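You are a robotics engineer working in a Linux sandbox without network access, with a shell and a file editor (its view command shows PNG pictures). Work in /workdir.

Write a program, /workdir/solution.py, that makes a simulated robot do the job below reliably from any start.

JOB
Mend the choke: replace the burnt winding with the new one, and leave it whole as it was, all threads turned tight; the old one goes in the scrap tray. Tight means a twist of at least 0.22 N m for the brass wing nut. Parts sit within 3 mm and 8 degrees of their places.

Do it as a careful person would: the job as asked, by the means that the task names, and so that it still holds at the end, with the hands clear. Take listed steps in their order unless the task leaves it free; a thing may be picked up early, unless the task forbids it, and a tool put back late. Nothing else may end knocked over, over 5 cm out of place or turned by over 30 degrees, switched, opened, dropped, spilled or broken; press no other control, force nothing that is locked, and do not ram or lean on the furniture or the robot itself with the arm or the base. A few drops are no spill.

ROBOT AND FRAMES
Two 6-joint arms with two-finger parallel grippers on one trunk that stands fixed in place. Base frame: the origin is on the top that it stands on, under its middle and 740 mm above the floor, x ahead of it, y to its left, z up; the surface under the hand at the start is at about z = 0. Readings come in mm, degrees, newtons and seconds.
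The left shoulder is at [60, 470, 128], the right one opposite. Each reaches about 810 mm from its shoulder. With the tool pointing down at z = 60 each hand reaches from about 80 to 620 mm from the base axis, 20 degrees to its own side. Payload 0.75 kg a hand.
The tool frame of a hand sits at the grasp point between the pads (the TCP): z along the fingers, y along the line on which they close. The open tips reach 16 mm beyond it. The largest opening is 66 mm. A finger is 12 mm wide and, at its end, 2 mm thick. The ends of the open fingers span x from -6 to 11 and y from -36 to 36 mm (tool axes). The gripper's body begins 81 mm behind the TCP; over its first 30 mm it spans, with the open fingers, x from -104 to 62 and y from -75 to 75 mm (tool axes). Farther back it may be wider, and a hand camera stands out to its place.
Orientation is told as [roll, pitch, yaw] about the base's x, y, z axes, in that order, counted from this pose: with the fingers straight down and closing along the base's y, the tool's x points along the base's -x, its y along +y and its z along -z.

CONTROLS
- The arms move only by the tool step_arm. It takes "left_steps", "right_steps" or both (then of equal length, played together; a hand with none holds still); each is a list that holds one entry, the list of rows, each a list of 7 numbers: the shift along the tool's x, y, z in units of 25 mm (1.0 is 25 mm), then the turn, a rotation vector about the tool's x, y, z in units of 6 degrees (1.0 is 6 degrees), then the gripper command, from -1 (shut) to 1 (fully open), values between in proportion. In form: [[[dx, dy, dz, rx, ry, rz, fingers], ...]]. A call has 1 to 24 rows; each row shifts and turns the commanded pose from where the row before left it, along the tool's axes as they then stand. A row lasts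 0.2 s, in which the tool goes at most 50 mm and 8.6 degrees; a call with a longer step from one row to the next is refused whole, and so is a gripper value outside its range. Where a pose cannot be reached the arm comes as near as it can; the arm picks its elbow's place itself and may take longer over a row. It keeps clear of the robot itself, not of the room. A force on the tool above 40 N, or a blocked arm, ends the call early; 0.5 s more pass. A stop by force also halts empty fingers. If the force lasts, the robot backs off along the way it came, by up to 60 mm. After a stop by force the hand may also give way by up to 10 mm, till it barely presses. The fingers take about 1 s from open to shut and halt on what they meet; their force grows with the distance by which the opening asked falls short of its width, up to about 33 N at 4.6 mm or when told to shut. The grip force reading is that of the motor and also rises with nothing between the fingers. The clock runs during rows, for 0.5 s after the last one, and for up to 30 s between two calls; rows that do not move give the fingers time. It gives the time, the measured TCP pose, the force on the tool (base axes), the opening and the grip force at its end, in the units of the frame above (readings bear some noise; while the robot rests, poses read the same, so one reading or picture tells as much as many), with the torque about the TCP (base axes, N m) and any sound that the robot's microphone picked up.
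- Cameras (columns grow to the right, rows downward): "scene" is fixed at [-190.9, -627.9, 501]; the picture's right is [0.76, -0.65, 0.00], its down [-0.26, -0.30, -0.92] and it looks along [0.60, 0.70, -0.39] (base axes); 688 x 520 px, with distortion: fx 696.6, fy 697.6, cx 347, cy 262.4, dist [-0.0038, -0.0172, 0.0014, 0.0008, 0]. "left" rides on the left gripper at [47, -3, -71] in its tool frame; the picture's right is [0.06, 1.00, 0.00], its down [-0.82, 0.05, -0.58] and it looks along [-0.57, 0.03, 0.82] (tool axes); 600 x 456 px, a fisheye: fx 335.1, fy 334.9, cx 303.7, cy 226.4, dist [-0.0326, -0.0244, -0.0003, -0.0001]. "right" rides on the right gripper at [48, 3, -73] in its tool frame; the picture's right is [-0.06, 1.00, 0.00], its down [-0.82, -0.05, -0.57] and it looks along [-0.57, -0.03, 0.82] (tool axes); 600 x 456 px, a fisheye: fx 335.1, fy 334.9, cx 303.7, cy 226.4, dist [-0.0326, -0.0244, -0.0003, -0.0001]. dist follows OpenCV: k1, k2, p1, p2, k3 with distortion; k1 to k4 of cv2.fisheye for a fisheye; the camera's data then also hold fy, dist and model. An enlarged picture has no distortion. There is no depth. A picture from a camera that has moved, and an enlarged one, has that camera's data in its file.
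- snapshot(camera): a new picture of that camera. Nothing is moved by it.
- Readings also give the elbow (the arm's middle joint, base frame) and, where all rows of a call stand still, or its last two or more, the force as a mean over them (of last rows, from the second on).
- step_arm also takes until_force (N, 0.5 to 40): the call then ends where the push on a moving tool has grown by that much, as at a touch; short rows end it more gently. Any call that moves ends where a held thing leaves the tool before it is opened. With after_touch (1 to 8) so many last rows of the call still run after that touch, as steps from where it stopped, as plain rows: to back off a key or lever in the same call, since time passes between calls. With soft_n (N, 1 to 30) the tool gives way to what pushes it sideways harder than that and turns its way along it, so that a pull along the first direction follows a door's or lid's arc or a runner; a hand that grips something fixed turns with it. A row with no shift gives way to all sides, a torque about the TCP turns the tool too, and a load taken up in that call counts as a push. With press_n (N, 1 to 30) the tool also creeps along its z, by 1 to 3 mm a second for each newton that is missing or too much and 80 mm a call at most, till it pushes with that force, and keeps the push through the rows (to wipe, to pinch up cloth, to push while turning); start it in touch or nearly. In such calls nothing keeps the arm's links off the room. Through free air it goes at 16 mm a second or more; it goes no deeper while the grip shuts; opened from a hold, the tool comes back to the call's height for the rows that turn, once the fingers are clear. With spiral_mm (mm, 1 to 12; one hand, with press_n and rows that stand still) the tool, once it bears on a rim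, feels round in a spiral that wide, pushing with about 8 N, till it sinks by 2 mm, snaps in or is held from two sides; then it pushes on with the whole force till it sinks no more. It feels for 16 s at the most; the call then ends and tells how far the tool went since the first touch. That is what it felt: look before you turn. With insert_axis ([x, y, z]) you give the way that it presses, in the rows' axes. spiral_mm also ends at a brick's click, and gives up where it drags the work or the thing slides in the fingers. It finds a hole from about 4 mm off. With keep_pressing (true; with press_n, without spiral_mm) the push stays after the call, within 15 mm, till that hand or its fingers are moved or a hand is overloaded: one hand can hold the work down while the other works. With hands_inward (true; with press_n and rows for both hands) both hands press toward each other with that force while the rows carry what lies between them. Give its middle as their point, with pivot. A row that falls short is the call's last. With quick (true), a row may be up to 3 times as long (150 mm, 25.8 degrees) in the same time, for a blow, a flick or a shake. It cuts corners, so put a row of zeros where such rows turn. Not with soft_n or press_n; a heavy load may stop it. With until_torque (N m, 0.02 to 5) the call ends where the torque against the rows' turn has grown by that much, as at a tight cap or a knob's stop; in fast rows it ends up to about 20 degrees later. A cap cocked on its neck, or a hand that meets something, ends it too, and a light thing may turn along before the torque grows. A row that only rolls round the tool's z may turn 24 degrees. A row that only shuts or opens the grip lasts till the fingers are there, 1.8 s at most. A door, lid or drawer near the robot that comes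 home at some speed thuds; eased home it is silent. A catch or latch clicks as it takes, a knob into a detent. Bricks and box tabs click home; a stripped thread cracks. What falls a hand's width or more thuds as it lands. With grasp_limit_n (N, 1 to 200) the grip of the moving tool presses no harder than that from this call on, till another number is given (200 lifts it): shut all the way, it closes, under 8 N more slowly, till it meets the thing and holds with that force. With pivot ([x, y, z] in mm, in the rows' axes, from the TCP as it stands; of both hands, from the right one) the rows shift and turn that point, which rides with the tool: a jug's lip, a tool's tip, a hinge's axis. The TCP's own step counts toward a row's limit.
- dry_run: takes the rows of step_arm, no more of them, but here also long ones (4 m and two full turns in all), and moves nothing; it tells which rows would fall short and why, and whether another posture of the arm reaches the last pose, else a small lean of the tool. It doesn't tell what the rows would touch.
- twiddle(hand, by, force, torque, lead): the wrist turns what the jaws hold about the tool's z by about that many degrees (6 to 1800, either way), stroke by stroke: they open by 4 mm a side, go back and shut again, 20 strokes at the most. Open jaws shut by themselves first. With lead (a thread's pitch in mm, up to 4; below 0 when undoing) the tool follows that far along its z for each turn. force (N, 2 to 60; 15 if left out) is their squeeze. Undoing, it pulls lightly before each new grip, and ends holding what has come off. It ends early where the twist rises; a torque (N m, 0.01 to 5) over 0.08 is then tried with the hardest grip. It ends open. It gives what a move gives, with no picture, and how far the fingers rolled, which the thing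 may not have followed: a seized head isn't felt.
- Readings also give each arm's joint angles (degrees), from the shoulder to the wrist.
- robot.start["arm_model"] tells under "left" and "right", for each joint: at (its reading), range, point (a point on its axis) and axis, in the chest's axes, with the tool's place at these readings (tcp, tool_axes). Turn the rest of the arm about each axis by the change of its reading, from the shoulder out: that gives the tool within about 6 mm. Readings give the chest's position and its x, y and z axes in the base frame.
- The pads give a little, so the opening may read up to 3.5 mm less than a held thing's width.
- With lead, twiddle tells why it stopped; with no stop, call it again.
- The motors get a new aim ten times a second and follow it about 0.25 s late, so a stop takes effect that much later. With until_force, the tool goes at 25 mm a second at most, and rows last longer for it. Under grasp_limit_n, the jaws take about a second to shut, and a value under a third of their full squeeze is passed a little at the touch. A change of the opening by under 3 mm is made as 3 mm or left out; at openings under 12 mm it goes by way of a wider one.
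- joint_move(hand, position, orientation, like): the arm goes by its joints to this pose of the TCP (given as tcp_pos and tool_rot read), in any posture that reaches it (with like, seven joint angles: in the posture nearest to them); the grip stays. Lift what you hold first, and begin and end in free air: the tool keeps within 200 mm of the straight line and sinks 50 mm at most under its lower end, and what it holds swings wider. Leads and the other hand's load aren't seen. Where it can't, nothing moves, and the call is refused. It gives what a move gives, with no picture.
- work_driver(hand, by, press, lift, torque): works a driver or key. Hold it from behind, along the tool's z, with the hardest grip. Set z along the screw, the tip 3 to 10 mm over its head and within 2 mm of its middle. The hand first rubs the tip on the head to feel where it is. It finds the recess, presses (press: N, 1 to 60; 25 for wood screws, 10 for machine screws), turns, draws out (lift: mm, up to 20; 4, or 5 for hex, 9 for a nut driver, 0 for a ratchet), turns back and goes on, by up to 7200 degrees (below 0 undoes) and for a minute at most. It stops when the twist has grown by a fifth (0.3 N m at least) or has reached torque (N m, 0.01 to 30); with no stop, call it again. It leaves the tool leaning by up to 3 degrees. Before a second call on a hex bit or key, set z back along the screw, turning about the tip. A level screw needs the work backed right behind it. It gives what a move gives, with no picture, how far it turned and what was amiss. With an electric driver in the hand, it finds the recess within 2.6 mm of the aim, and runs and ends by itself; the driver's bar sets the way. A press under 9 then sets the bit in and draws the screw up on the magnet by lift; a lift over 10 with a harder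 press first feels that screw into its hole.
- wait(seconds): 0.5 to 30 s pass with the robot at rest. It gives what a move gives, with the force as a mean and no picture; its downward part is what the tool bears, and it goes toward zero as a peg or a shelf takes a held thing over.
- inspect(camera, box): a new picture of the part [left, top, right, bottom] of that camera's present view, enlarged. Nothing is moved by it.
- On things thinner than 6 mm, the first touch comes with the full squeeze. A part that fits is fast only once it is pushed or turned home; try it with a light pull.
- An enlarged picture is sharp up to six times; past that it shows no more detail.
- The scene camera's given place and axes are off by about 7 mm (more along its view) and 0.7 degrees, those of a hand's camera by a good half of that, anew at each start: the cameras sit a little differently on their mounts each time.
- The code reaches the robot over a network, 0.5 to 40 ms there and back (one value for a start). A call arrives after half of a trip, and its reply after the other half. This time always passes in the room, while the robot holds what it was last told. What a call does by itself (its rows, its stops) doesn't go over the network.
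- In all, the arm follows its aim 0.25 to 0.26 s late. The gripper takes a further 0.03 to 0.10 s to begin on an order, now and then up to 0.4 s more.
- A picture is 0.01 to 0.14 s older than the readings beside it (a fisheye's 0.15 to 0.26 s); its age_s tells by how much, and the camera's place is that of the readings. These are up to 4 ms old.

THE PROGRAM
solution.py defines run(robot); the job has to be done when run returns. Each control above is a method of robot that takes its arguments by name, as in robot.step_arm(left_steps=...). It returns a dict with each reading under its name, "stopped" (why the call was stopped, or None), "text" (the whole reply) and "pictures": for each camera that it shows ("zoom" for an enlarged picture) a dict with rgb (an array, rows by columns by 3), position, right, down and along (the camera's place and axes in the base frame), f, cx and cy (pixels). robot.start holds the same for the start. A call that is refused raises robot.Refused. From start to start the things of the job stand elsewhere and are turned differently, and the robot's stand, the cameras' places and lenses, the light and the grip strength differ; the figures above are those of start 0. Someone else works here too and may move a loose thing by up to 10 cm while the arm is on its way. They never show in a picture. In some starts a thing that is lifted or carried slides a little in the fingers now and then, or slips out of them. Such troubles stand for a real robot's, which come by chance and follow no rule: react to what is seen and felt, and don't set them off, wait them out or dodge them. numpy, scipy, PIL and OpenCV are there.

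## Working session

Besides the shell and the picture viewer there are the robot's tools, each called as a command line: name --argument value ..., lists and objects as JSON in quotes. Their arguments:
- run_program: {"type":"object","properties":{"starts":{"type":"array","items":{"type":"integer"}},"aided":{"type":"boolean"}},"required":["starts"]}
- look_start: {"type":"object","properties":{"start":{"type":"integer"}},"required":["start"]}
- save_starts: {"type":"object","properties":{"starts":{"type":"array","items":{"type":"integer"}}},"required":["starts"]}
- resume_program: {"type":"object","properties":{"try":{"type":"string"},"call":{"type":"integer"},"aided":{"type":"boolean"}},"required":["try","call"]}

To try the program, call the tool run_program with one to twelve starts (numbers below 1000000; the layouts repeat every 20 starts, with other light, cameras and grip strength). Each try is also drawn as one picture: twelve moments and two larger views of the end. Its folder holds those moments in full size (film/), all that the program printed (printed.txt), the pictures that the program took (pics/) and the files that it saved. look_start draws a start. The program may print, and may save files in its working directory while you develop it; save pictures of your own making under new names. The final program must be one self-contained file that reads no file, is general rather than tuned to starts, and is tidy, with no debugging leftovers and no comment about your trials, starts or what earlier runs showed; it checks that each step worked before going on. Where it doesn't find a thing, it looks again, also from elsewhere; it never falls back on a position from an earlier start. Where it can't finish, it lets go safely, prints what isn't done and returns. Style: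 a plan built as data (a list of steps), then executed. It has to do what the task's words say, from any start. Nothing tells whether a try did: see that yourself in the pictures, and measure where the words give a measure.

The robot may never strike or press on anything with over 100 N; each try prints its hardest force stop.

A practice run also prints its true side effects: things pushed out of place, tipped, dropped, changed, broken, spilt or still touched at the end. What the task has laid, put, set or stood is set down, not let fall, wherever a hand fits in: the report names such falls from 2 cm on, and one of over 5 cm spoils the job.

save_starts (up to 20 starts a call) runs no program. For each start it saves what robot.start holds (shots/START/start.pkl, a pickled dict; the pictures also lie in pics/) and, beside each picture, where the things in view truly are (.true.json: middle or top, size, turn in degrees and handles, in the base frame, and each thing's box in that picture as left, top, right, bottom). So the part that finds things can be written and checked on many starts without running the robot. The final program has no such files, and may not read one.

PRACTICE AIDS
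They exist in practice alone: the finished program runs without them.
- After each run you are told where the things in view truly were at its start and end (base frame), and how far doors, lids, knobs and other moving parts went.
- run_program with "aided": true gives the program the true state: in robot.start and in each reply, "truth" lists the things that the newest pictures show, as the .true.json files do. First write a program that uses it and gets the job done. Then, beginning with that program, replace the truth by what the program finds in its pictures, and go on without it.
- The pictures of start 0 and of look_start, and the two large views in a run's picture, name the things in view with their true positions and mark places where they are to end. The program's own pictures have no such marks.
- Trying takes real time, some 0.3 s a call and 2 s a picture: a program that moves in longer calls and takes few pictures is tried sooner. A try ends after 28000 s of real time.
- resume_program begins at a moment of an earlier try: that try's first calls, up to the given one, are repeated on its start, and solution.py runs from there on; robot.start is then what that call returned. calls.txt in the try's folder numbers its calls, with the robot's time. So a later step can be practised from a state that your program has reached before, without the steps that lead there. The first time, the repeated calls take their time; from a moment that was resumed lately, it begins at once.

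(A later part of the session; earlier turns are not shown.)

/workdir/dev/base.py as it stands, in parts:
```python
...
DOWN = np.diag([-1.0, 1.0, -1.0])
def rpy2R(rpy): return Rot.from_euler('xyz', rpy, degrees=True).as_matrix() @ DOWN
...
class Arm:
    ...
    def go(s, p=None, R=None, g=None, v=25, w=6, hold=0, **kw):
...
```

run_program --starts '[8]' --aided true

```text
start 8: the program ran to its end; ended at 26 s after 21 calls; force stops 0; side effects: none; picture: runs/002_start8/film.png
truly, at the start (base frame, mm): winding middle [370.0, 122.0, 49.0], turned -90.0 degrees; winding middle [488.0, 147.0, 23.0], turned 10.0 degrees; winding middle [370.0, 18.0, 49.0], turned -90.0 degrees; laminated iron yoke middle [370.0, 70.0, 85.0], turned -90.0 degrees; clamp bar middle [370.0, 70.0, 101.0], turned -90.0 degrees; white insulating bush middle [370.0, 156.0, 109.0], turned -90.0 degrees; white insulating bush middle [370.0, -16.0, 109.0], turned -90.0 degrees; brass wing nut middle [370.0, 156.0, 124.0], turned -90.0 degrees; brass wing nut middle [370.0, -16.0, 124.0], turned -90.0 degrees; burnt winding middle [370.0, 70.0, 49.0], turned -90.0 degrees; scrap tray top [430.0, -200.0, 4.0], turned -90.0 degrees; scrap tray middle [430.0, -200.0, 16.0], turned -90.0 degrees; choke core middle [370.0, 70.0, 64.0], turned -90.0 degrees
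truly, at the end (base frame, mm): winding middle [370.0, 122.0, 49.0], turned -90.0 degrees; winding middle [488.0, 147.0, 23.0], turned 10.0 degrees; winding middle [370.0, 18.0, 49.0], turned -90.0 degrees; laminated iron yoke middle [370.0, 70.0, 85.0], turned -90.0 degrees; clamp bar middle [370.0, 70.0, 101.0], turned -90.0 degrees; white insulating bush middle [370.0, 156.0, 109.0], turned -90.0 degrees; white insulating bush middle [370.0, -16.0, 109.0], turned -90.0 degrees; brass wing nut middle [370.0, 156.0, 124.0], turned -90.0 degrees; brass wing nut middle [370.0, -16.0, 124.0], turned -90.0 degrees; burnt winding middle [370.0, 70.0, 49.0], turned -90.0 degrees; scrap tray top [430.0, -200.0, 4.0], turned -90.0 degrees; choke core middle [370.0, 70.0, 64.0], turned -90.0 degrees; scrap tray middle [430.0, -200.0, 16.0], turned -90.0 degrees
os: [301.7, -298.8, 246.9]
right_tool_rot: [-0.3, 0.6, -0.1]
right_force: [6.5, 4.2, 4.4]
right_wrist_torque: [-0.21, 0.16, -0.03]
right_gripper_width: 66.0
right_grasp_force: 0.0
right_joint angles: [35.2, -11.5, 0.0, 99.0, 0.1, 93.2, 35.3]
right_elbow: [59.0, -471.0, 434.0]
right joints allow a turn about the tool's z of: [140.0, -210.0]
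chest position: [0.3, 0.0, 127.8]
chest axes: [[1.0, 0.0, 0.0], [0.0, 1.0, 0.0], [0.0, 0.0, 1.0]] dict_keys([])
left cmd [330.  70. 200.] [0. 0. 0.] t=3.5 p=[327.4, 73.2, 202.1] r=[0.3, 0.0, -0.1] F=[-6.0, 9.9, -4.3] T=[0.16, 0.19, -0.04] w=66.0 g=0.2 J=[56.1, 24.9, 0.0, 59.9, -0.2, 95.4, 55.9] stop=None
0.7564041614532471
0.6683487892150879 taken
{'position': array([279.2,  69.5, 274.7]), 'right': array([-0.0549,  0.9984,  0.0056]), 'down': array([0.8168, 0.0417, 0.5754]), 'along': array([ 0.5744,  0.0362, -0.8179]), 'f': 542.2, 'cx': 308.9, 'cy': 429.5, 'age_s': 0.214} (600, 600, 3)
left cmd [370. 156. 170.] [0. 0. 0.] t=4.9 p=[369.7, 151.7, 160.8] r=[1.1, 0.9, 0.1] F=[7.7, -9.2, 2.9] T=[0.21, 0.11, -0.02] w=66.0 g=0.0 J=[45.8, 18.4, 0.0, 78.1, -0.1, 85.0, 45.9] stop=None
left cmd [370. 156. 170.] [ 0.  0. 90.] t=8.5 p=[370.4, 154.4, 160.0] r=[1.0, -0.8, 89.6] F=[7.9, -7.4, 1.8] T=[0.22, 0.12, -0.02] w=66.0 g=0.1 J=[45.4, 18.0, 0.0, 78.8, 0.2, 84.4, 135.0] stop=None
left cmd [370. 156. 170.] [  0.   0. -90.] t=15.5 p=[370.3, 155.7, 161.3] r=[-1.0, 0.8, -89.7] F=[3.7, -3.3, -0.3] T=[0.13, 0.05, 0.02] w=66.0 g=0.0 J=[45.3, 17.8, 0.0, 78.8, 0.1, 84.7, -44.4] stop=None
left cmd [260.  70. 170.] [0. 0. 0.] t=19.1 p=[259.8, 71.9, 171.8] r=[-0.2, -0.3, -0.1] F=[-3.2, 7.9, -2.8] T=[-0.07, -0.07, -0.03] w=66.0 g=0.2 J=[63.4, 17.2, 0.0, 77.7, -0.2, 84.8, 63.3] stop=None
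left cmd [260.  70.  80.] [0. 0. 0.] t=20.4 p=[260.7, 69.8, 86.2] r=[-0.6, -0.5, 0.0] F=[0.9, -0.9, 3.3] T=[0.21, 0.1, -0.03] w=66.0 g=0.0 J=[63.4, 20.9, 0.0, 88.8, -0.2, 69.6, 63.5] stop=None
left cmd [260.  70.  80.] [0. 0. 0.] t=21.8 p=[260.6, 70.0, 85.0] r=[-0.5, -0.5, 0.1] F=[0.7, -0.8, 3.3] T=[0.26, 0.1, -0.01] w=66.0 g=0.1 J=[63.4, 21.0, 0.0, 88.9, -0.2, 69.4, 63.5] stop=None
left cmd [260.  70.  80.] [0. 0. 0.] t=24.5 p=[261.1, 70.8, 84.1] r=[-0.4, -0.6, 0.0] F=[0.6, -1.1, 2.8] T=[0.14, 0.15, 0.0] w=0.0 g=26.1 J=[63.4, 21.0, 0.0, 89.0, -0.4, 69.4, 63.5] stop=None
left cmd [260.  70. 200.] [0. 0. 0.] t=26.2 p=[259.6, 69.8, 185.1] r=[1.7, 0.4, 0.1] F=[1.1, 0.2, -4.5] T=[-0.22, -0.06, -0.03] w=0.0 g=25.6 J=[63.7, 18.8, 0.0, 72.7, -0.4, 90.1, 63.7] stop=None
```

```bash
cd /workdir/runs/002_start8; ls . pics film; head -c 5000 printed.txt; cat calls.txt
```

```text
.:
calls.txt
film
film.png
pics
printed.txt
solution.py

film:
00_0s.png
01_0s.png
02_8s.png
03_8s.png
04_14s.png
05_14s.png
06_19s.png
07_19s.png
08_25s.png
09_25s.png
10_26s.png
11_26s.png

pics:
000_left.json
000_left.png
000_right.json
000_right.png
000_scene.json
000_scene.png
001_zoom.json
001_zoom.png
004_left.json
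004_left.png
005_zoom.json
005_zoom.png
007_left.json
007_left.png
008_zoom.json
008_zoom.png
011_left.json
011_left.png
015_left.json
015_left.png
019_left.json
019_left.png
020_zoom.json
020_zoom.png
024_left.json
024_left.png
dict_keys(['stopped', 'text', 't', 'left_tcp_pos', 'left_tool_rot', 'left_force', 'left_wrist_torque', 'left_gripper_width', 'left_grasp_force', 'left_joint angles', 'left_elbow', 'right_tcp_pos', 'right_tool_rot', 'right_force', 'right_wrist_torque', 'right_gripper_width', 'right_grasp_force', 'right_joint angles', 'right_elbow', 'chest position', 'chest axes', 'truth', 'pictures', 'arm_model'])
[{'name': 'winding', 'centre': [370.0, 122.0, 49.0], 'size': [46.0, 48.0, 46.0], 'yaw': -90.0, 'tilt': 0, 'foot_top_z': [26.0, 72.0]}, {'name': 'winding', 'centre': [488.0, 147.0, 23.0], 'size': [46.0, 48.0, 46.0], 'yaw': 10.0, 'tilt': 0, 'foot_top_z': [0.0, 46.0]}, {'name': 'winding', 'centre': [370.0, 18.0, 49.0], 'size': [46.0, 48.0, 46.0], 'yaw': -90.0, 'tilt': 0, 'foot_top_z': [26.0, 72.0]}, {'name': 'laminated iron yoke', 'centre': [370.0, 70.0, 85.0], 'size': [126.0, 24.0, 22.0], 'yaw': -90.0, 'tilt': 0, 'foot_top_z': [74.0, 96.0]}, {'name': 'clamp bar', 'centre': [370.0, 70.0, 101.0], 'size': [192.0, 20.0, 9.0], 'yaw': -90.0, 'tilt': 0, 'foot_top_z': [96.0, 105.0]}, {'name': 'white insulating bush', 'centre': [370.0, 156.0, 109.0], 'size': [16.0, 16.0, 9.0], 'yaw': -90.0, 'tilt': 0, 'foot_top_z': [105.0, 114.0]}, {'name': 'white insulating bush', 'centre': [370.0, -16.0, 109.0], 'size': [16.0, 16.0, 9.0], 'yaw': -90.0, 'tilt': 0, 'foot_top_z': [105.0, 114.0]}, {'name': 'brass wing nut', 'centre': [370.0, 156.0, 124.0], 'size': [34.0, 14.0, 20.0], 'yaw': -90.0, 'tilt': 0, 'foot_top_z': [114.0, 134.0]}, {'name': 'brass wing nut', 'centre': [370.0,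 -16.0, 124.0], 'size': [34.0, 14.0, 20.0], 'yaw': -90.0, 'tilt': 0, 'foot_top_z': [114.0, 134.0]}, {'name': 'burnt winding', 'centre': [370.0, 70.0, 49.0], 'size': [46.0, 48.0, 46.0], 'yaw': -90.0, 'tilt': 0, 'foot_top_z': [26.0, 72.0]}, {'name': 'scrap tray', 'top': [430.0, -200.0, 4.0], 'size': [160.0, 110.0], 'yaw': -90.0}, {'name': 'scrap tray', 'centre': [430.0, -200.0, 16.0], 'size': [170.0, 120.0, 32.0], 'yaw': -90.0, 'tilt': 0, 'foot_top_z': [0.0, 32.0]}, {'name': 'choke core', 'centre': [370.0, 70.0, 64.0], 'size': [204.0, 84.0, 127.0], 'yaw': -90.0, 'tilt': 0, 'foot_top_z': [0.0, 127.0]}]
0.5684707164764404 dict_keys(['stopped', 'text', '3.04 times; it has an f, cx and cy of its own', 'truth', 'pictures']) 3.04 times; it has an f, cx and cy of its own
{'position': array([-239.4,  423.5,  482.5]), 'right': array([-0.6326, -0.7745,  0.    ]), 'down': array([-0.272 ,  0.2222, -0.9363]), 'along': array([ 0.7252, -0.5923, -0.3512]), 'f': 2118.5, 'cx': 198.1, 'cy': -23.1, 'age_s': 0.046} (516, 688, 3)
right cmd [ 300. -300.  250.] [0. 0. 0.] t=1.8 p=[301.7, -298.8, 246.9] r=[-0.3, 0.6, -0.1] F=[6.5, 4.2, 4.4] T=[-0.21, 0.16, -0.03] w=66.0 g=0.0 J=[35.2, -11.5, 0.0, 99.0, 0.1, 93.2, 35.3] stop=None
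0.7555012702941895 dict_keys(['stopped', 'text', 't', 'left_tcp_pos', 'left_tool_rot', 'left_force', 'left_wrist_torque', 'left_gripper_width', 'left_grasp_force', 'left_joint angles', 'left_elbow', 'right_tcp_pos', 'right_tool_rot', 'right_force', 'right_wrist_torque', 'right_gripper_width', 'right_grasp_force', 'right_joint angles', 'right_elbow', "right joints allow a turn about the tool's z of", 'chest position', 'chest axes', 'truth', 'pictures']) t: 1.8
left_tcp_pos: [307.5, 176.8, 294.7]
left_tool_rot: [0.5, 0.4, 0.1]
left_force: [-2.7, 4.8, -4.5]
left_wrist_torque: [-0.21, -0.11, -0.02]
left_gripper_width: 66.0
left_grasp_force: 0.1
left_joint angles: [49.8, 7.0, 0.0, 68.3, 0.0, 105.3, 49.9]
left_elbow: [121.9, 397.0, 418.8]
right_tcp_pos: [301.7, -298.8, 246.9]
right_tool_rot: [-0.3, 0.6, -0.1]
right_force: [6.5, 4.2, 4.4]
right_wrist_torque: [-0.21, 0.16, -0.03]
right_gripper_width: 66.0
right_grasp_force: 0.0
right_joint angles: [35.2, -11.5, 0.0, 99.0, 0.1, 93.2, 35.3]
right_elbow: [59.0, -471.0, 434.0]
right joints allow a turn about the tool's z of: [140.0, -210.0]
chest position: [0.3, 0.0, 127.8]
chest axes: [[1.0, 0.0, 0.0], [0.0, 1.0, 0.0], [0.0, 0.0, 1.0]] dict_keys([])
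left cmd [330.  70. 200.] [0. 0. 0.] t=3.5 p=[327.4, 73.2, 202.1] r=[0.3, 0.0, -0.1] F=[-6.0, 9.9, -4.3] T=[0.16, 0.19, -0.04] w=66.0 g=0.2 J=[56.1, 24.9, 0.0, 59.9, -0.2, 95.4, 55.9] stop=None
0.7564041614532471
0.6683487892150879 taken
{'position': array([279.2,  69.5, 274.7]), 'right': array([-0.0549,  0.9984,  0.0056]), 'down': array([0.8168, 0.0417, 0.5754]), 'along': array([ 0.5744,  0.0362, -0.8179]), 'f': 542.2, 'cx': 308.9, 'cy': 429.5, 'age_s': 0.214} (600, 600, 3)
left cmd [370. 156. 170.] [0. 0. 0.] t=4.9 p=[369.7, 151.7, 160.8] r=[1.1, 0.9, 0.1] F=[7.7, -9.2, 2.9] T=[0.21, 0.11, -0.02] w=66.0 g=0.0 J=[45.8, 18.4, 0.0, 78.1, -0.1, 85.0, 45.9] stop=None
left cmd [370. 156. 170.] [ 0.  0. 90.] t=8.5 p=[370.4, 154.4, 160.0] r=[1.0, -0.8, 89.6] F=[7.9, -7.4, 1.8] T=[0.22, 0.12, -0.02] w=66.0 g=0.1 J=[45.4, 18.0, 0.0, 78.8, 0.2, 84.4, 135.0] stop=None
left cmd [370. 156. 170.] [  0.   0. -90.] t=15.5 p=[370.3, 155.7, 161.3] r=[-1.0, 0.8, -89.7] F=[3.7, -3.3, -0.3] T=[0.13, 0.051 0.1 s inspect
2 1.8 s step_arm
3 3.5 s step_arm
4 3.5 s snapshot
5 3.6 s inspect
6 4.9 s step_arm
7 4.9 s snapshot
8 4.9 s inspect
9 8.5 s step_arm
10 8.5 s snapshot
11 13.8 s step_arm
12 15.5 s step_arm
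13 15.6 s snapshot
14 19.1 s step_arm
15 20.4 s step_arm
16 20.4 s snapshot
17 20.5 s inspect
18 21.8 s step_arm
19 24.5 s step_arm
20 24.6 s snapshot
21 26.2 s step_arm
```

```bash
cd /workdir; cat > dev/mont.py <<'EOF'
import sys
from PIL import Image, ImageDraw
def mont(files, out='/tmp/m.png', cols=3, size=(600,456)):
    rows=(len(files)+cols-1)//cols
    M=Image.new('RGB',(size[0]*min(cols,len(files)),size[1]*rows))
    for i,f in enumerate(files):
        im=Image.open(f).convert('RGB'); k=min(size[0]/im.size[0],size[1]/im.size[1])
        im=im.resize((int(im.size[0]*k),int(im.size[1]*k)),Image.LANCZOS)
        ImageDraw.Draw(im).text((3,3),f.split('/')[-1],fill=(0,255,0))
        M.paste(im,((i%cols)*size[0],(i//cols)*size[1]))
    M.save(out)
if __name__=='__main__':
    a=sys.argv[1:]; cols=3; size=(600,456)
    while a[0].startswith('-'):
        if a[0]=='-c': cols=int(a[1])
        if a[0]=='-s': size=tuple(int(v) for v in a[1].split('x'))
        a=a[2:]
    mont(a,cols=cols,size=size)
EOF
cd runs/002_start8/pics; python3 /workdir/dev/mont.py 001_zoom.png 004_left.png 005_zoom.png 007_left.png 008_zoom.png 011_left.png 019_left.png 020_zoom.png 024_left.png
```

```text
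(no output)
```

View /tmp/m.png

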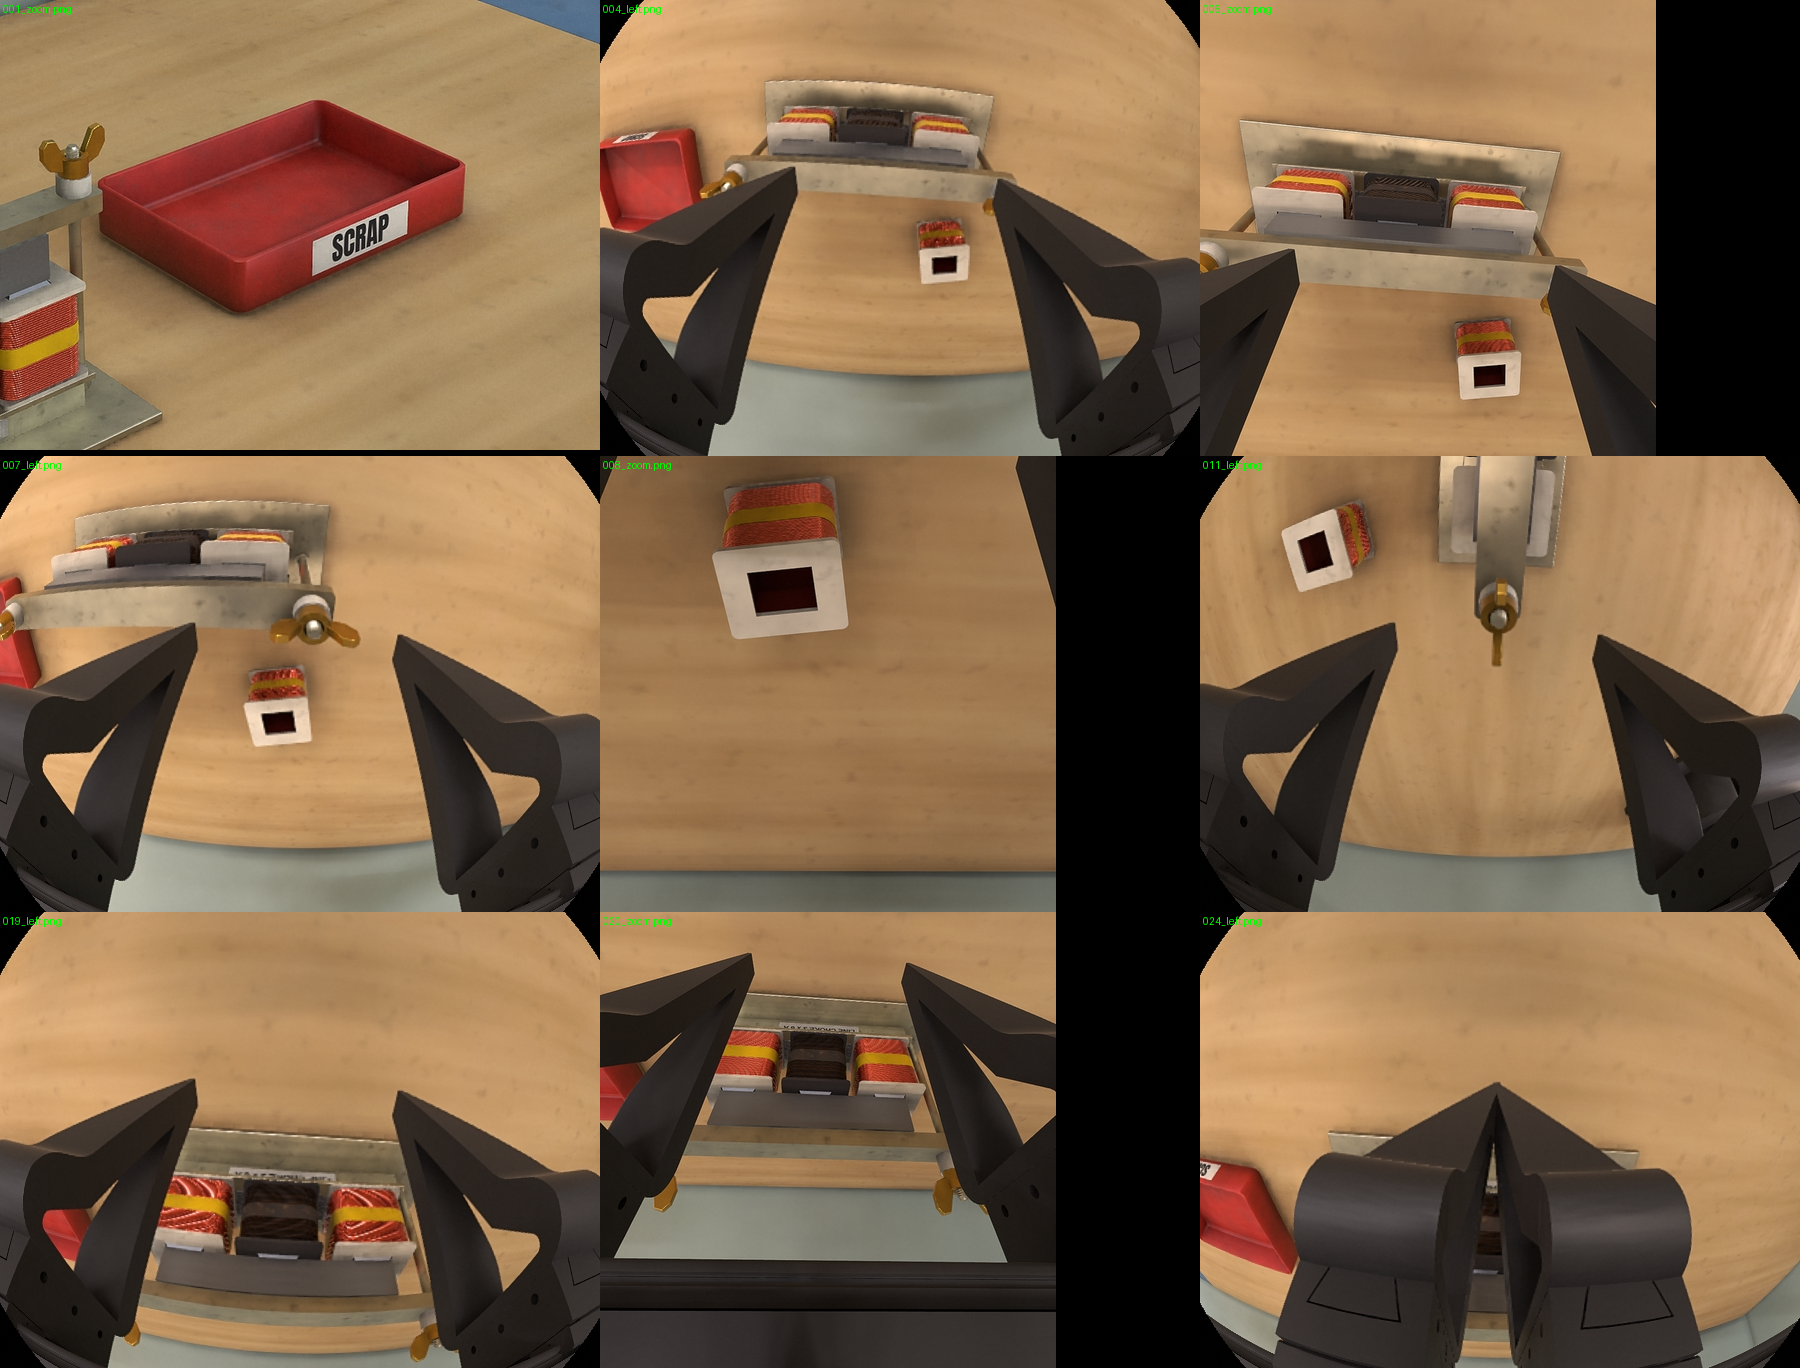

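```bash
cd /workdir; cat >> dev/base.py <<'EOF'
def proj(c, P):
    d = np.atleast_2d(P) - c['position']
    x, y, z = d@c['right'], d@c['down'], d@c['along']
    if c.get('model') == 'fisheye':
        r = np.hypot(x, y)+1e-9; th = np.arctan2(r, z); k = c['dist']
        t = th*(1+k[0]*th**2+k[1]*th**4+k[2]*th**6+k[3]*th**8)
        return np.c_[c['cx']+c['f']*t*x/r, c['cy']+c['fy']*t*y/r]
    return np.c_[c['cx']+c['f']*x/z, c['cy']+c.get('fy',c['f'])*y/z]
def zoom(robot, cam, c, P, w, h=None):
    u = proj(c, P)[0]; h = h or w*0.75
    H, W = c['rgb'].shape[:2]
    x0 = int(np.clip(u[0]-w/2, 0, W-w)); y0 = int(np.clip(u[1]-h/2, 0, H-h))
    return robot.inspect(camera=cam, box=[x0, y0, int(x0+w), int(y0+h)])['pictures']['zoom']
EOF
cat dev/base.py > solution.py; cat >> solution.py <<'EOF'
def run(robot):
    L = Arm(robot, 'left'); Rr = Arm(robot, 'right')
    c = robot.start['pictures']['scene']
    zoom(robot,'scene',c,[370,70,64],240)
    zoom(robot,'scene',c,[370,156,110],110)
    zoom(robot,'scene',c,[370,130,30],110)
    r = Rr.go([300,-300,250], rpy2R([0,0,0]))
    r = L.go([310,156,200], rpy2R([0,0,0]))
    r = L.go([310,156,110], rpy2R([0,-30,0]))
    c = robot.snapshot(camera='left')['pictures']['left']
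    zoom(robot,'left',c,[370,156,115],130)
    zoom(robot,'left',c,[370,120,75],130)
    r = L.go([310,70,90], rpy2R([0,-30,0]))
    c = robot.snapshot(camera='left')['pictures']['left']
    zoom(robot,'left',c,[370,70,50],200)
    r = L.go([290,70,200], rpy2R([0,0,0]))
    r = L.go([370,220,200], rpy2R([0,0,-90]))
    r = L.go([370,220,100], rpy2R([-30,0,0])@DOWN@rpy2R([0,0,-90]))
    c = robot.snapshot(camera='left')['pictures']['left']
    zoom(robot,'left',c,[370,156,105],130)
    zoom(robot,'left',c,[370,156,30],130)
EOF
```

```text
(no output)
```

run_program --starts '[3]' --aided true

```text
start 3: the program ran to its end; ended at 14 s after 18 calls; force stops 0; side effects: none; picture: runs/003_start3/film.png
truly, at the start (base frame, mm): winding middle [370.0, 122.0, 49.0], turned -90.0 degrees; winding middle [472.0, 128.0, 23.0], turned 161.0 degrees; winding middle [370.0, 18.0, 49.0], turned -90.0 degrees; laminated iron yoke middle [370.0, 70.0, 85.0], turned -90.0 degrees; clamp bar middle [370.0, 70.0, 101.0], turned -90.0 degrees; white insulating bush middle [370.0, 156.0, 109.0], turned -90.0 degrees; white insulating bush middle [370.0, -16.0, 109.0], turned -90.0 degrees; brass wing nut middle [370.0, 156.0, 124.0], turned -90.0 degrees; brass wing nut middle [370.0, -16.0, 124.0], turned -90.0 degrees; burnt winding middle [370.0, 70.0, 49.0], turned -90.0 degrees; scrap tray top [430.0, -200.0, 4.0], turned -90.0 degrees; scrap tray middle [430.0, -200.0, 16.0], turned -90.0 degrees; choke core middle [370.0, 70.0, 64.0], turned -90.0 degrees
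truly, at the end (base frame, mm): winding middle [370.0, 122.0, 49.0], turned -90.0 degrees; winding middle [472.0, 128.0, 23.0], turned 161.0 degrees; winding middle [370.0, 18.0, 49.0], turned -90.0 degrees; laminated iron yoke middle [370.0, 70.0, 85.0], turned -90.0 degrees; clamp bar middle [370.0, 70.0, 101.0], turned -90.0 degrees; white insulating bush middle [370.0, 156.0, 109.0], turned -90.0 degrees; white insulating bush middle [370.0, -16.0, 109.0], turned -90.0 degrees; brass wing nut middle [370.0, 156.0, 124.0], turned -90.0 degrees; brass wing nut middle [370.0, -16.0, 124.0], turned -90.0 degrees; burnt winding middle [370.0, 70.0, 49.0], turned -90.0 degrees; scrap tray top [430.0, -200.0, 4.0], turned -90.0 degrees; choke core middle [370.0, 70.0, 64.0], turned -90.0 degrees; scrap tray middle [430.0, -200.0, 16.0], turned -90.0 degrees
right cmd [ 300. -300.  250.] [0. 0. 0.] t=2.3 p=[301.6, -297.5, 248.6] r=[0.0, 0.6, 0.2] F=[6.9, 5.2, 4.5] T=[-0.12, 0.22, -0.03] w=65.9 g=0.0 J=[35.3, -11.4, 0.0, 98.6, 0.3, 93.4, 35.1] stop=None
left cmd [310. 156. 200.] [0. 0. 0.] t=3.8 p=[309.2, 153.8, 196.9] r=[0.6, 0.6, 0.2] F=[5.4, -7.4, 3.8] T=[0.18, 0.18, 0.0] w=65.9 g=0.0 J=[51.7, 9.1, 0.0, 84.4, 0.1, 87.4, 51.8] stop=None
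left cmd [310. 156. 110.] [  0. -30.   0.] t=5.3 p=[311.9, 155.4, 109.6] r=[0.3, -29.6, 0.2] F=[1.8, -6.1, 1.2] T=[0.19, 0.07, 0.12] w=65.9 g=0.0 J=[64.1, 5.0, 0.0, 112.6, -33.5, 54.0, 82.4] stop=None
left cmd [310.  70.  90.] [  0. -30.   0.] t=6.8 p=[309.9, 73.3, 93.0] r=[0.1, -30.2, -0.3] F=[-2.2, 9.0, -1.2] T=[-0.2, -0.04, -0.14] w=65.9 g=0.0 J=[69.3, 18.6, 0.0, 96.6, -33.6, 58.0, 85.5] stop=None
left cmd [290.  70. 200.] [0. 0. 0.] t=8.5 p=[287.9, 72.1, 202.2] r=[-0.4, -0.5, -0.3] F=[-6.0, 11.5, -6.6] T=[-0.19, -0.2, 0.01] w=65.9 g=0.2 J=[60.3, 19.6, 0.0, 68.2, -0.2, 91.6, 60.0] stop=None
left cmd [370. 220. 200.] [  0.   0. -90.] t=12.1 p=[371.5, 216.9, 193.2] r=[-1.0, 0.5, -90.0] F=[8.3, -8.2, 3.2] T=[-0.01, 0.01, -0.01] w=65.9 g=0.0 J=[39.0, 9.1, 0.0, 85.1, 0.2, 86.9, -51.1] stop=None
left cmd [370. 220. 100.] [ -0. -30. -90.] t=13.7 p=[369.5, 218.5, 103.3] r=[-0.3, -30.3, -90.4] F=[3.8, -1.9, 2.9] T=[0.1, 0.23, -0.15] w=65.9 g=0.1 J=[25.8, 4.7, 0.0, 114.5, 35.1, 52.7, -84.4] stop=None
```

```bash
cd /workdir/runs/003_start3/pics; ls *.png; python3 /workdir/dev/mont.py -c 3 -s 660x495 $(ls *zoom.png)
```

```text
000_left.png
000_right.png
000_scene.png
001_zoom.png
002_zoom.png
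003_zoom.png
008_left.png
009_zoom.png
010_zoom.png
012_left.png
013_zoom.png
018_left.png
019_zoom.png
020_zoom.png
```

View /tmp/m.png

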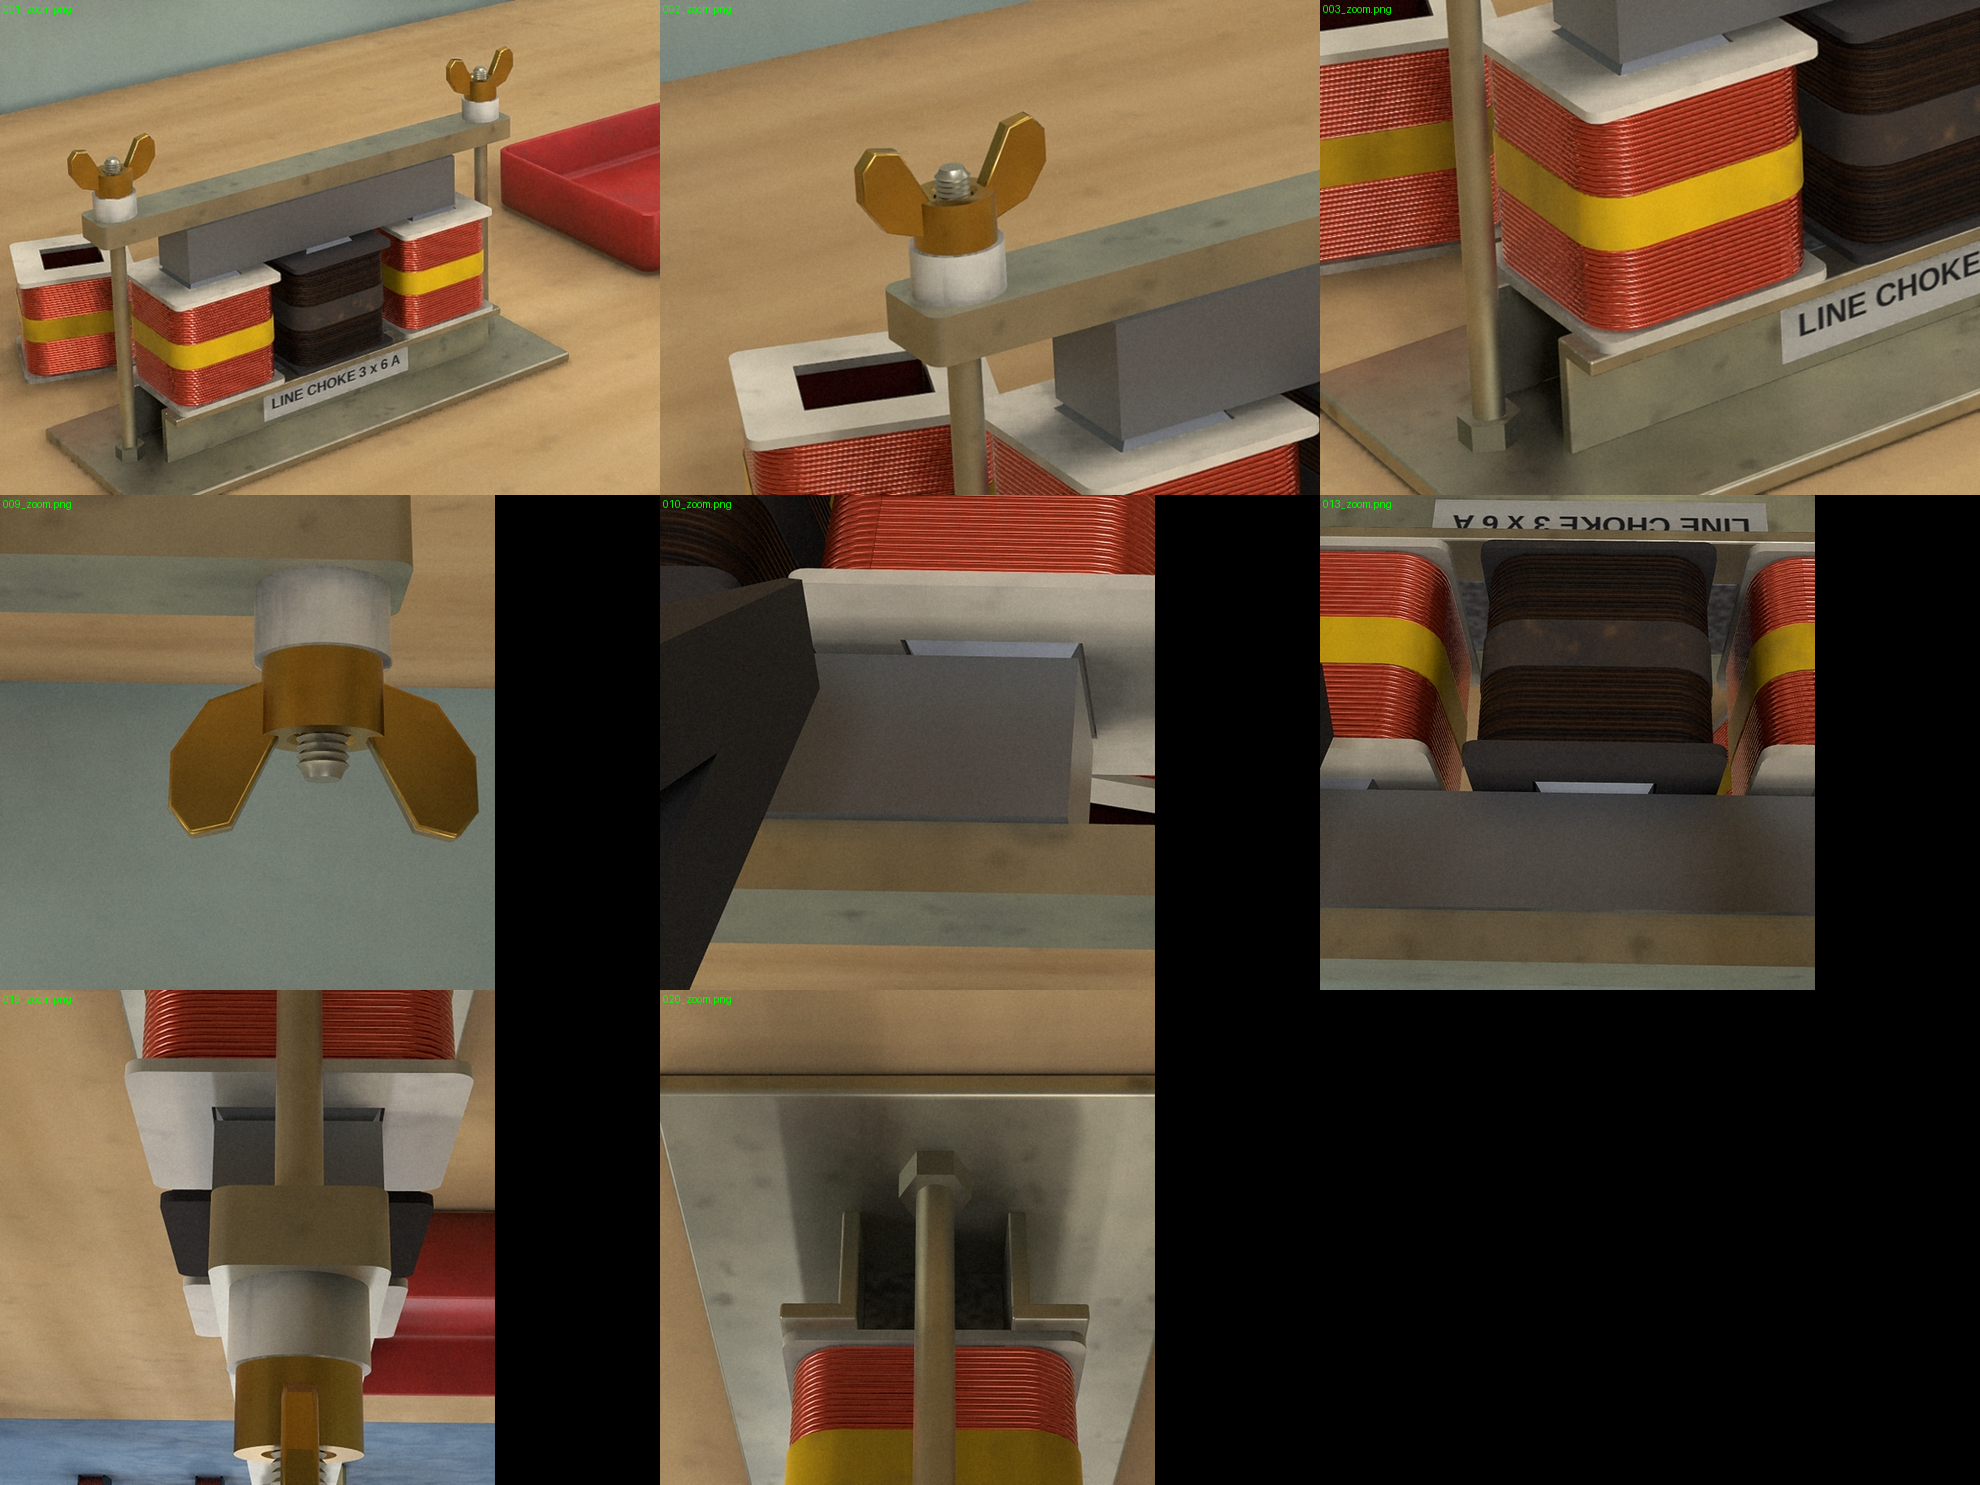

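```bash
cd /workdir; cat dev/base.py > solution.py; cat >> solution.py <<'EOF'
def run(robot):
    log=[]
    def rec(A, tag, pic=False):
        e=dict(h=A.h, tag=tag, cp=A.cp.copy(), cR=A.cR.copy(), r={k:v for k,v in A.r.items() if k not in('pictures','text','truth')})
        if pic:
            e['pic']=robot.snapshot(camera=A.h)['pictures'][A.h]
        log.append(e)
    L = Arm(robot, 'left'); Rr = Arm(robot, 'right')
    rec(L,'start');rec(Rr,'start')
    L.go(hold=1); rec(L,'hold0')
    Rr.go([300,-300,250], rpy2R([0,0,0]))
    P=np.array([370,156,185.])
    L.go(P, rpy2R([0,0,0])); rec(L,'go',True)
    for i in range(3):
        L.r=robot.wait(seconds=2); rec(L,'wait')
    for ax in range(3):
        for k in [1,2,3,4,5,6,5,4,3,2,1,0,-1,-2,-3,-4,-5,-6,-5,-4,-3,-2,-1,0]:
            d=np.zeros(3); d[ax]=k*(2.0 if ax<2 else 3.0)
            L.go(P+d); rec(L,'st%d'%ax, k%3==0)
    rng=np.random.default_rng(0)
    for A in (L,Rr):
        if A is Rr: L.go([300,300,250], rpy2R([0,0,0]))
        for i in range(20):
            p=np.array([370+rng.uniform(-30,20), 70+rng.uniform(-90,90), rng.uniform(180,230)])
            yaw=rng.uniform(-90,90)
            A.go(p, rpy2R([rng.uniform(-5,5),rng.uniform(-5,5),yaw]), w=8, hold=1); rec(A,'rand',True)
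    pickle.dump(dict(log=log, model=robot.start['arm_model'], truth=robot.start['truth']), open('log.pkl','wb'))
EOF
```

```text
(no output)
```

run_program --starts '[3]' --aided true

```text
start 3: the program ran to its end; ended at 165 s after 184 calls; force stops 0; side effects: none; picture: runs/004_start3/film.png
truly, at the start (base frame, mm): winding middle [370.0, 122.0, 49.0], turned -90.0 degrees; winding middle [472.0, 128.0, 23.0], turned 161.0 degrees; winding middle [370.0, 18.0, 49.0], turned -90.0 degrees; laminated iron yoke middle [370.0, 70.0, 85.0], turned -90.0 degrees; clamp bar middle [370.0, 70.0, 101.0], turned -90.0 degrees; white insulating bush middle [370.0, 156.0, 109.0], turned -90.0 degrees; white insulating bush middle [370.0, -16.0, 109.0], turned -90.0 degrees; brass wing nut middle [370.0, 156.0, 124.0], turned -90.0 degrees; brass wing nut middle [370.0, -16.0, 124.0], turned -90.0 degrees; burnt winding middle [370.0, 70.0, 49.0], turned -90.0 degrees; scrap tray top [430.0, -200.0, 4.0], turned -90.0 degrees; scrap tray middle [430.0, -200.0, 16.0], turned -90.0 degrees; choke core middle [370.0, 70.0, 64.0], turned -90.0 degrees
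truly, at the end (base frame, mm): winding middle [370.0, 122.0, 49.0], turned -90.0 degrees; winding middle [472.0, 128.0, 23.0], turned 161.0 degrees; winding middle [370.0, 18.0, 49.0], turned -90.0 degrees; laminated iron yoke middle [370.0, 70.0, 85.0], turned -90.0 degrees; clamp bar middle [370.0, 70.0, 101.0], turned -90.0 degrees; white insulating bush middle [370.0, 156.0, 109.0], turned -90.0 degrees; white insulating bush middle [370.0, -16.0, 109.0], turned -90.0 degrees; brass wing nut middle [370.0, 156.0, 124.0], turned -90.0 degrees; brass wing nut middle [370.0, -16.0, 124.0], turned -90.0 degrees; burnt winding middle [370.0, 70.0, 49.0], turned -90.0 degrees; scrap tray top [430.0, -200.0, 4.0], turned -90.0 degrees; choke core middle [370.0, 70.0, 64.0], turned -90.0 degrees; scrap tray middle [430.0, -200.0, 16.0], turned -90.0 degrees
d [384.1  71.9 197.2] [-1.8 -3.2 89.1] t=142.7 p=[333.7, -100.5, 199.1] r=[-1.5, -7.4, 53.3] F=[7.4, 10.4, 3.8] T=[-0.19, 0.17, -0.02] w=65.9 g=0.1 J=[54.2, 14.8, 0.0, 76.2, -1.6, 81.7, 1.0] stop=None
right cmd [384.  126.2 213.4] [ 4.3  2.5 82.5] t=144.0 p=[363.1, -60.9, 234.5] r=[4.8, -3.3, 47.1] F=[-11.8, -12.9, -8.7] T=[0.14, -0.19, -0.05] w=65.9 g=0.1 J=[51.7, 31.4, 0.0, 43.0, 4.7, 101.8, 5.5] stop=None
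right cmd [383.   24.5 187.1] [ 2.1 -3.3 30.6] t=146.2 p=[306.8, -137.9, 187.1] r=[5.9, -5.4, -5.1] F=[6.7, 8.4, 2.8] T=[-0.16, 0.18, -0.02] w=65.9 g=0.1 J=[54.1, 5.7, 0.0, 91.1, -1.6, 75.4, 59.2] stop=None
right cmd [359.8 143.8 208.1] [-3.1  0.3 14.1] t=148.0 p=[355.9, -33.7, 228.7] r=[2.5, -1.1, -21.4] F=[-9.4, -15.0, -9.5] T=[0.17, -0.04, 0.01] w=65.9 g=0.1 J=[56.0, 40.0, 0.0, 28.8, -0.5, 108.6, 77.2] stop=None
right cmd [366.2  -4.  229.1] [-4.9  2.7 12.9] t=150.0 p=[274.3, -154.0, 227.7] r=[-0.6, 1.5, -22.4] F=[5.6, 9.0, 3.7] T=[-0.11, -0.02, -0.01] w=65.9 g=0.1 J=[55.1, 4.9, 0.0, 84.0, 1.4, 92.0, 77.5] stop=None
right cmd [388.9  86.2 196. ] [  1.7  -3.  -56.2] t=152.5 p=[344.2, -95.8, 212.7] r=[4.8, 1.7, -91.7] F=[-8.7, -9.8, -5.6] T=[0.08, -0.06, 0.02] w=65.9 g=0.0 J=[54.1, 19.4, 0.0, 66.7, -3.0, 89.7, 145.7] stop=None
right cmd [368.9  88.4 228.1] [ -0.    2.4 -77. ] t=153.9 p=[330.6, -82.6, 226.8] r=[1.1, 5.7, -112.5] F=[1.1, 1.6, -4.3] T=[-0.08, -0.03, 0.0] w=65.9 g=0.1 J=[55.0, 19.0, 0.0, 64.6, 0.2, 90.5, 167.5] stop=None
right cmd [348.9  49.9 183.1] [-4.1 -1.  40.7] t=157.7 p=[293.1, -97.4, 184.7] r=[-1.0, -3.9, 4.6] F=[5.4, 9.3, 2.5] T=[-0.15, 0.09, -0.04] w=65.9 g=0.1 J=[59.7, 15.0, 0.0, 78.6, -3.8, 85.1, 55.3] stop=None
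right cmd [383.7  65.  225.6] [ 4.2 -3.7 47.9] t=159.1 p=[326.6, -110.0, 223.8] r=[6.1, -6.1, 12.0] F=[0.4, 1.6, -4.3] T=[-0.23, 0.1, -0.02] w=65.9 g=0.1 J=[53.2, 11.5, 0.0, 76.4, 0.6, 83.5, 40.8] stop=None
right cmd [343.7  -7.3 223.4] [-0.  -3.4 24.1] t=160.6 p=[253.3, -142.4, 221.8] r=[4.4, -5.4, -11.6] F=[4.9, 9.6, 2.4] T=[0.2, -0.07, 0.05] w=65.9 g=0.2 J=[61.5, 0.1, 0.0, 91.4, -3.9, 82.7, 73.2] stop=None
right cmd [373.7  37.2 215.5] [ 0.1  2.9 -7.1] t=162.2 p=[301.4, -127.6, 227.7] r=[5.7, 3.5, -41.9] F=[-6.4, -8.8, -5.8] T=[0.19, -0.18, 0.01] w=65.9 g=0.2 J=[53.4, 7.5, 0.0, 80.9, 3.0, 85.6, 95.4] stop=None
right cmd [344.6  84.2 189.9] [-0.1  4.9 55.5] t=164.7 p=[309.1, -70.2, 206.4] r=[3.2, 0.1, 19.7] F=[-6.1, -10.7, -4.6] T=[0.25, -0.09, -0.04] w=65.9 g=0.1 J=[56.9, 21.5, 0.0, 64.6, 2.7, 92.1, 37.3] stop=None
```

```bash
ls /workdir/runs/*
```

```text
/workdir/runs/002_start8:
calls.txt
film
film.png
pics
printed.txt
solution.py

/workdir/runs/003_start3:
calls.txt
film
film.png
pics
printed.txt
solution.py

/workdir/runs/004_start3:
calls.txt
film
film.png
log.pkl
pics
printed.txt
solution.py
```

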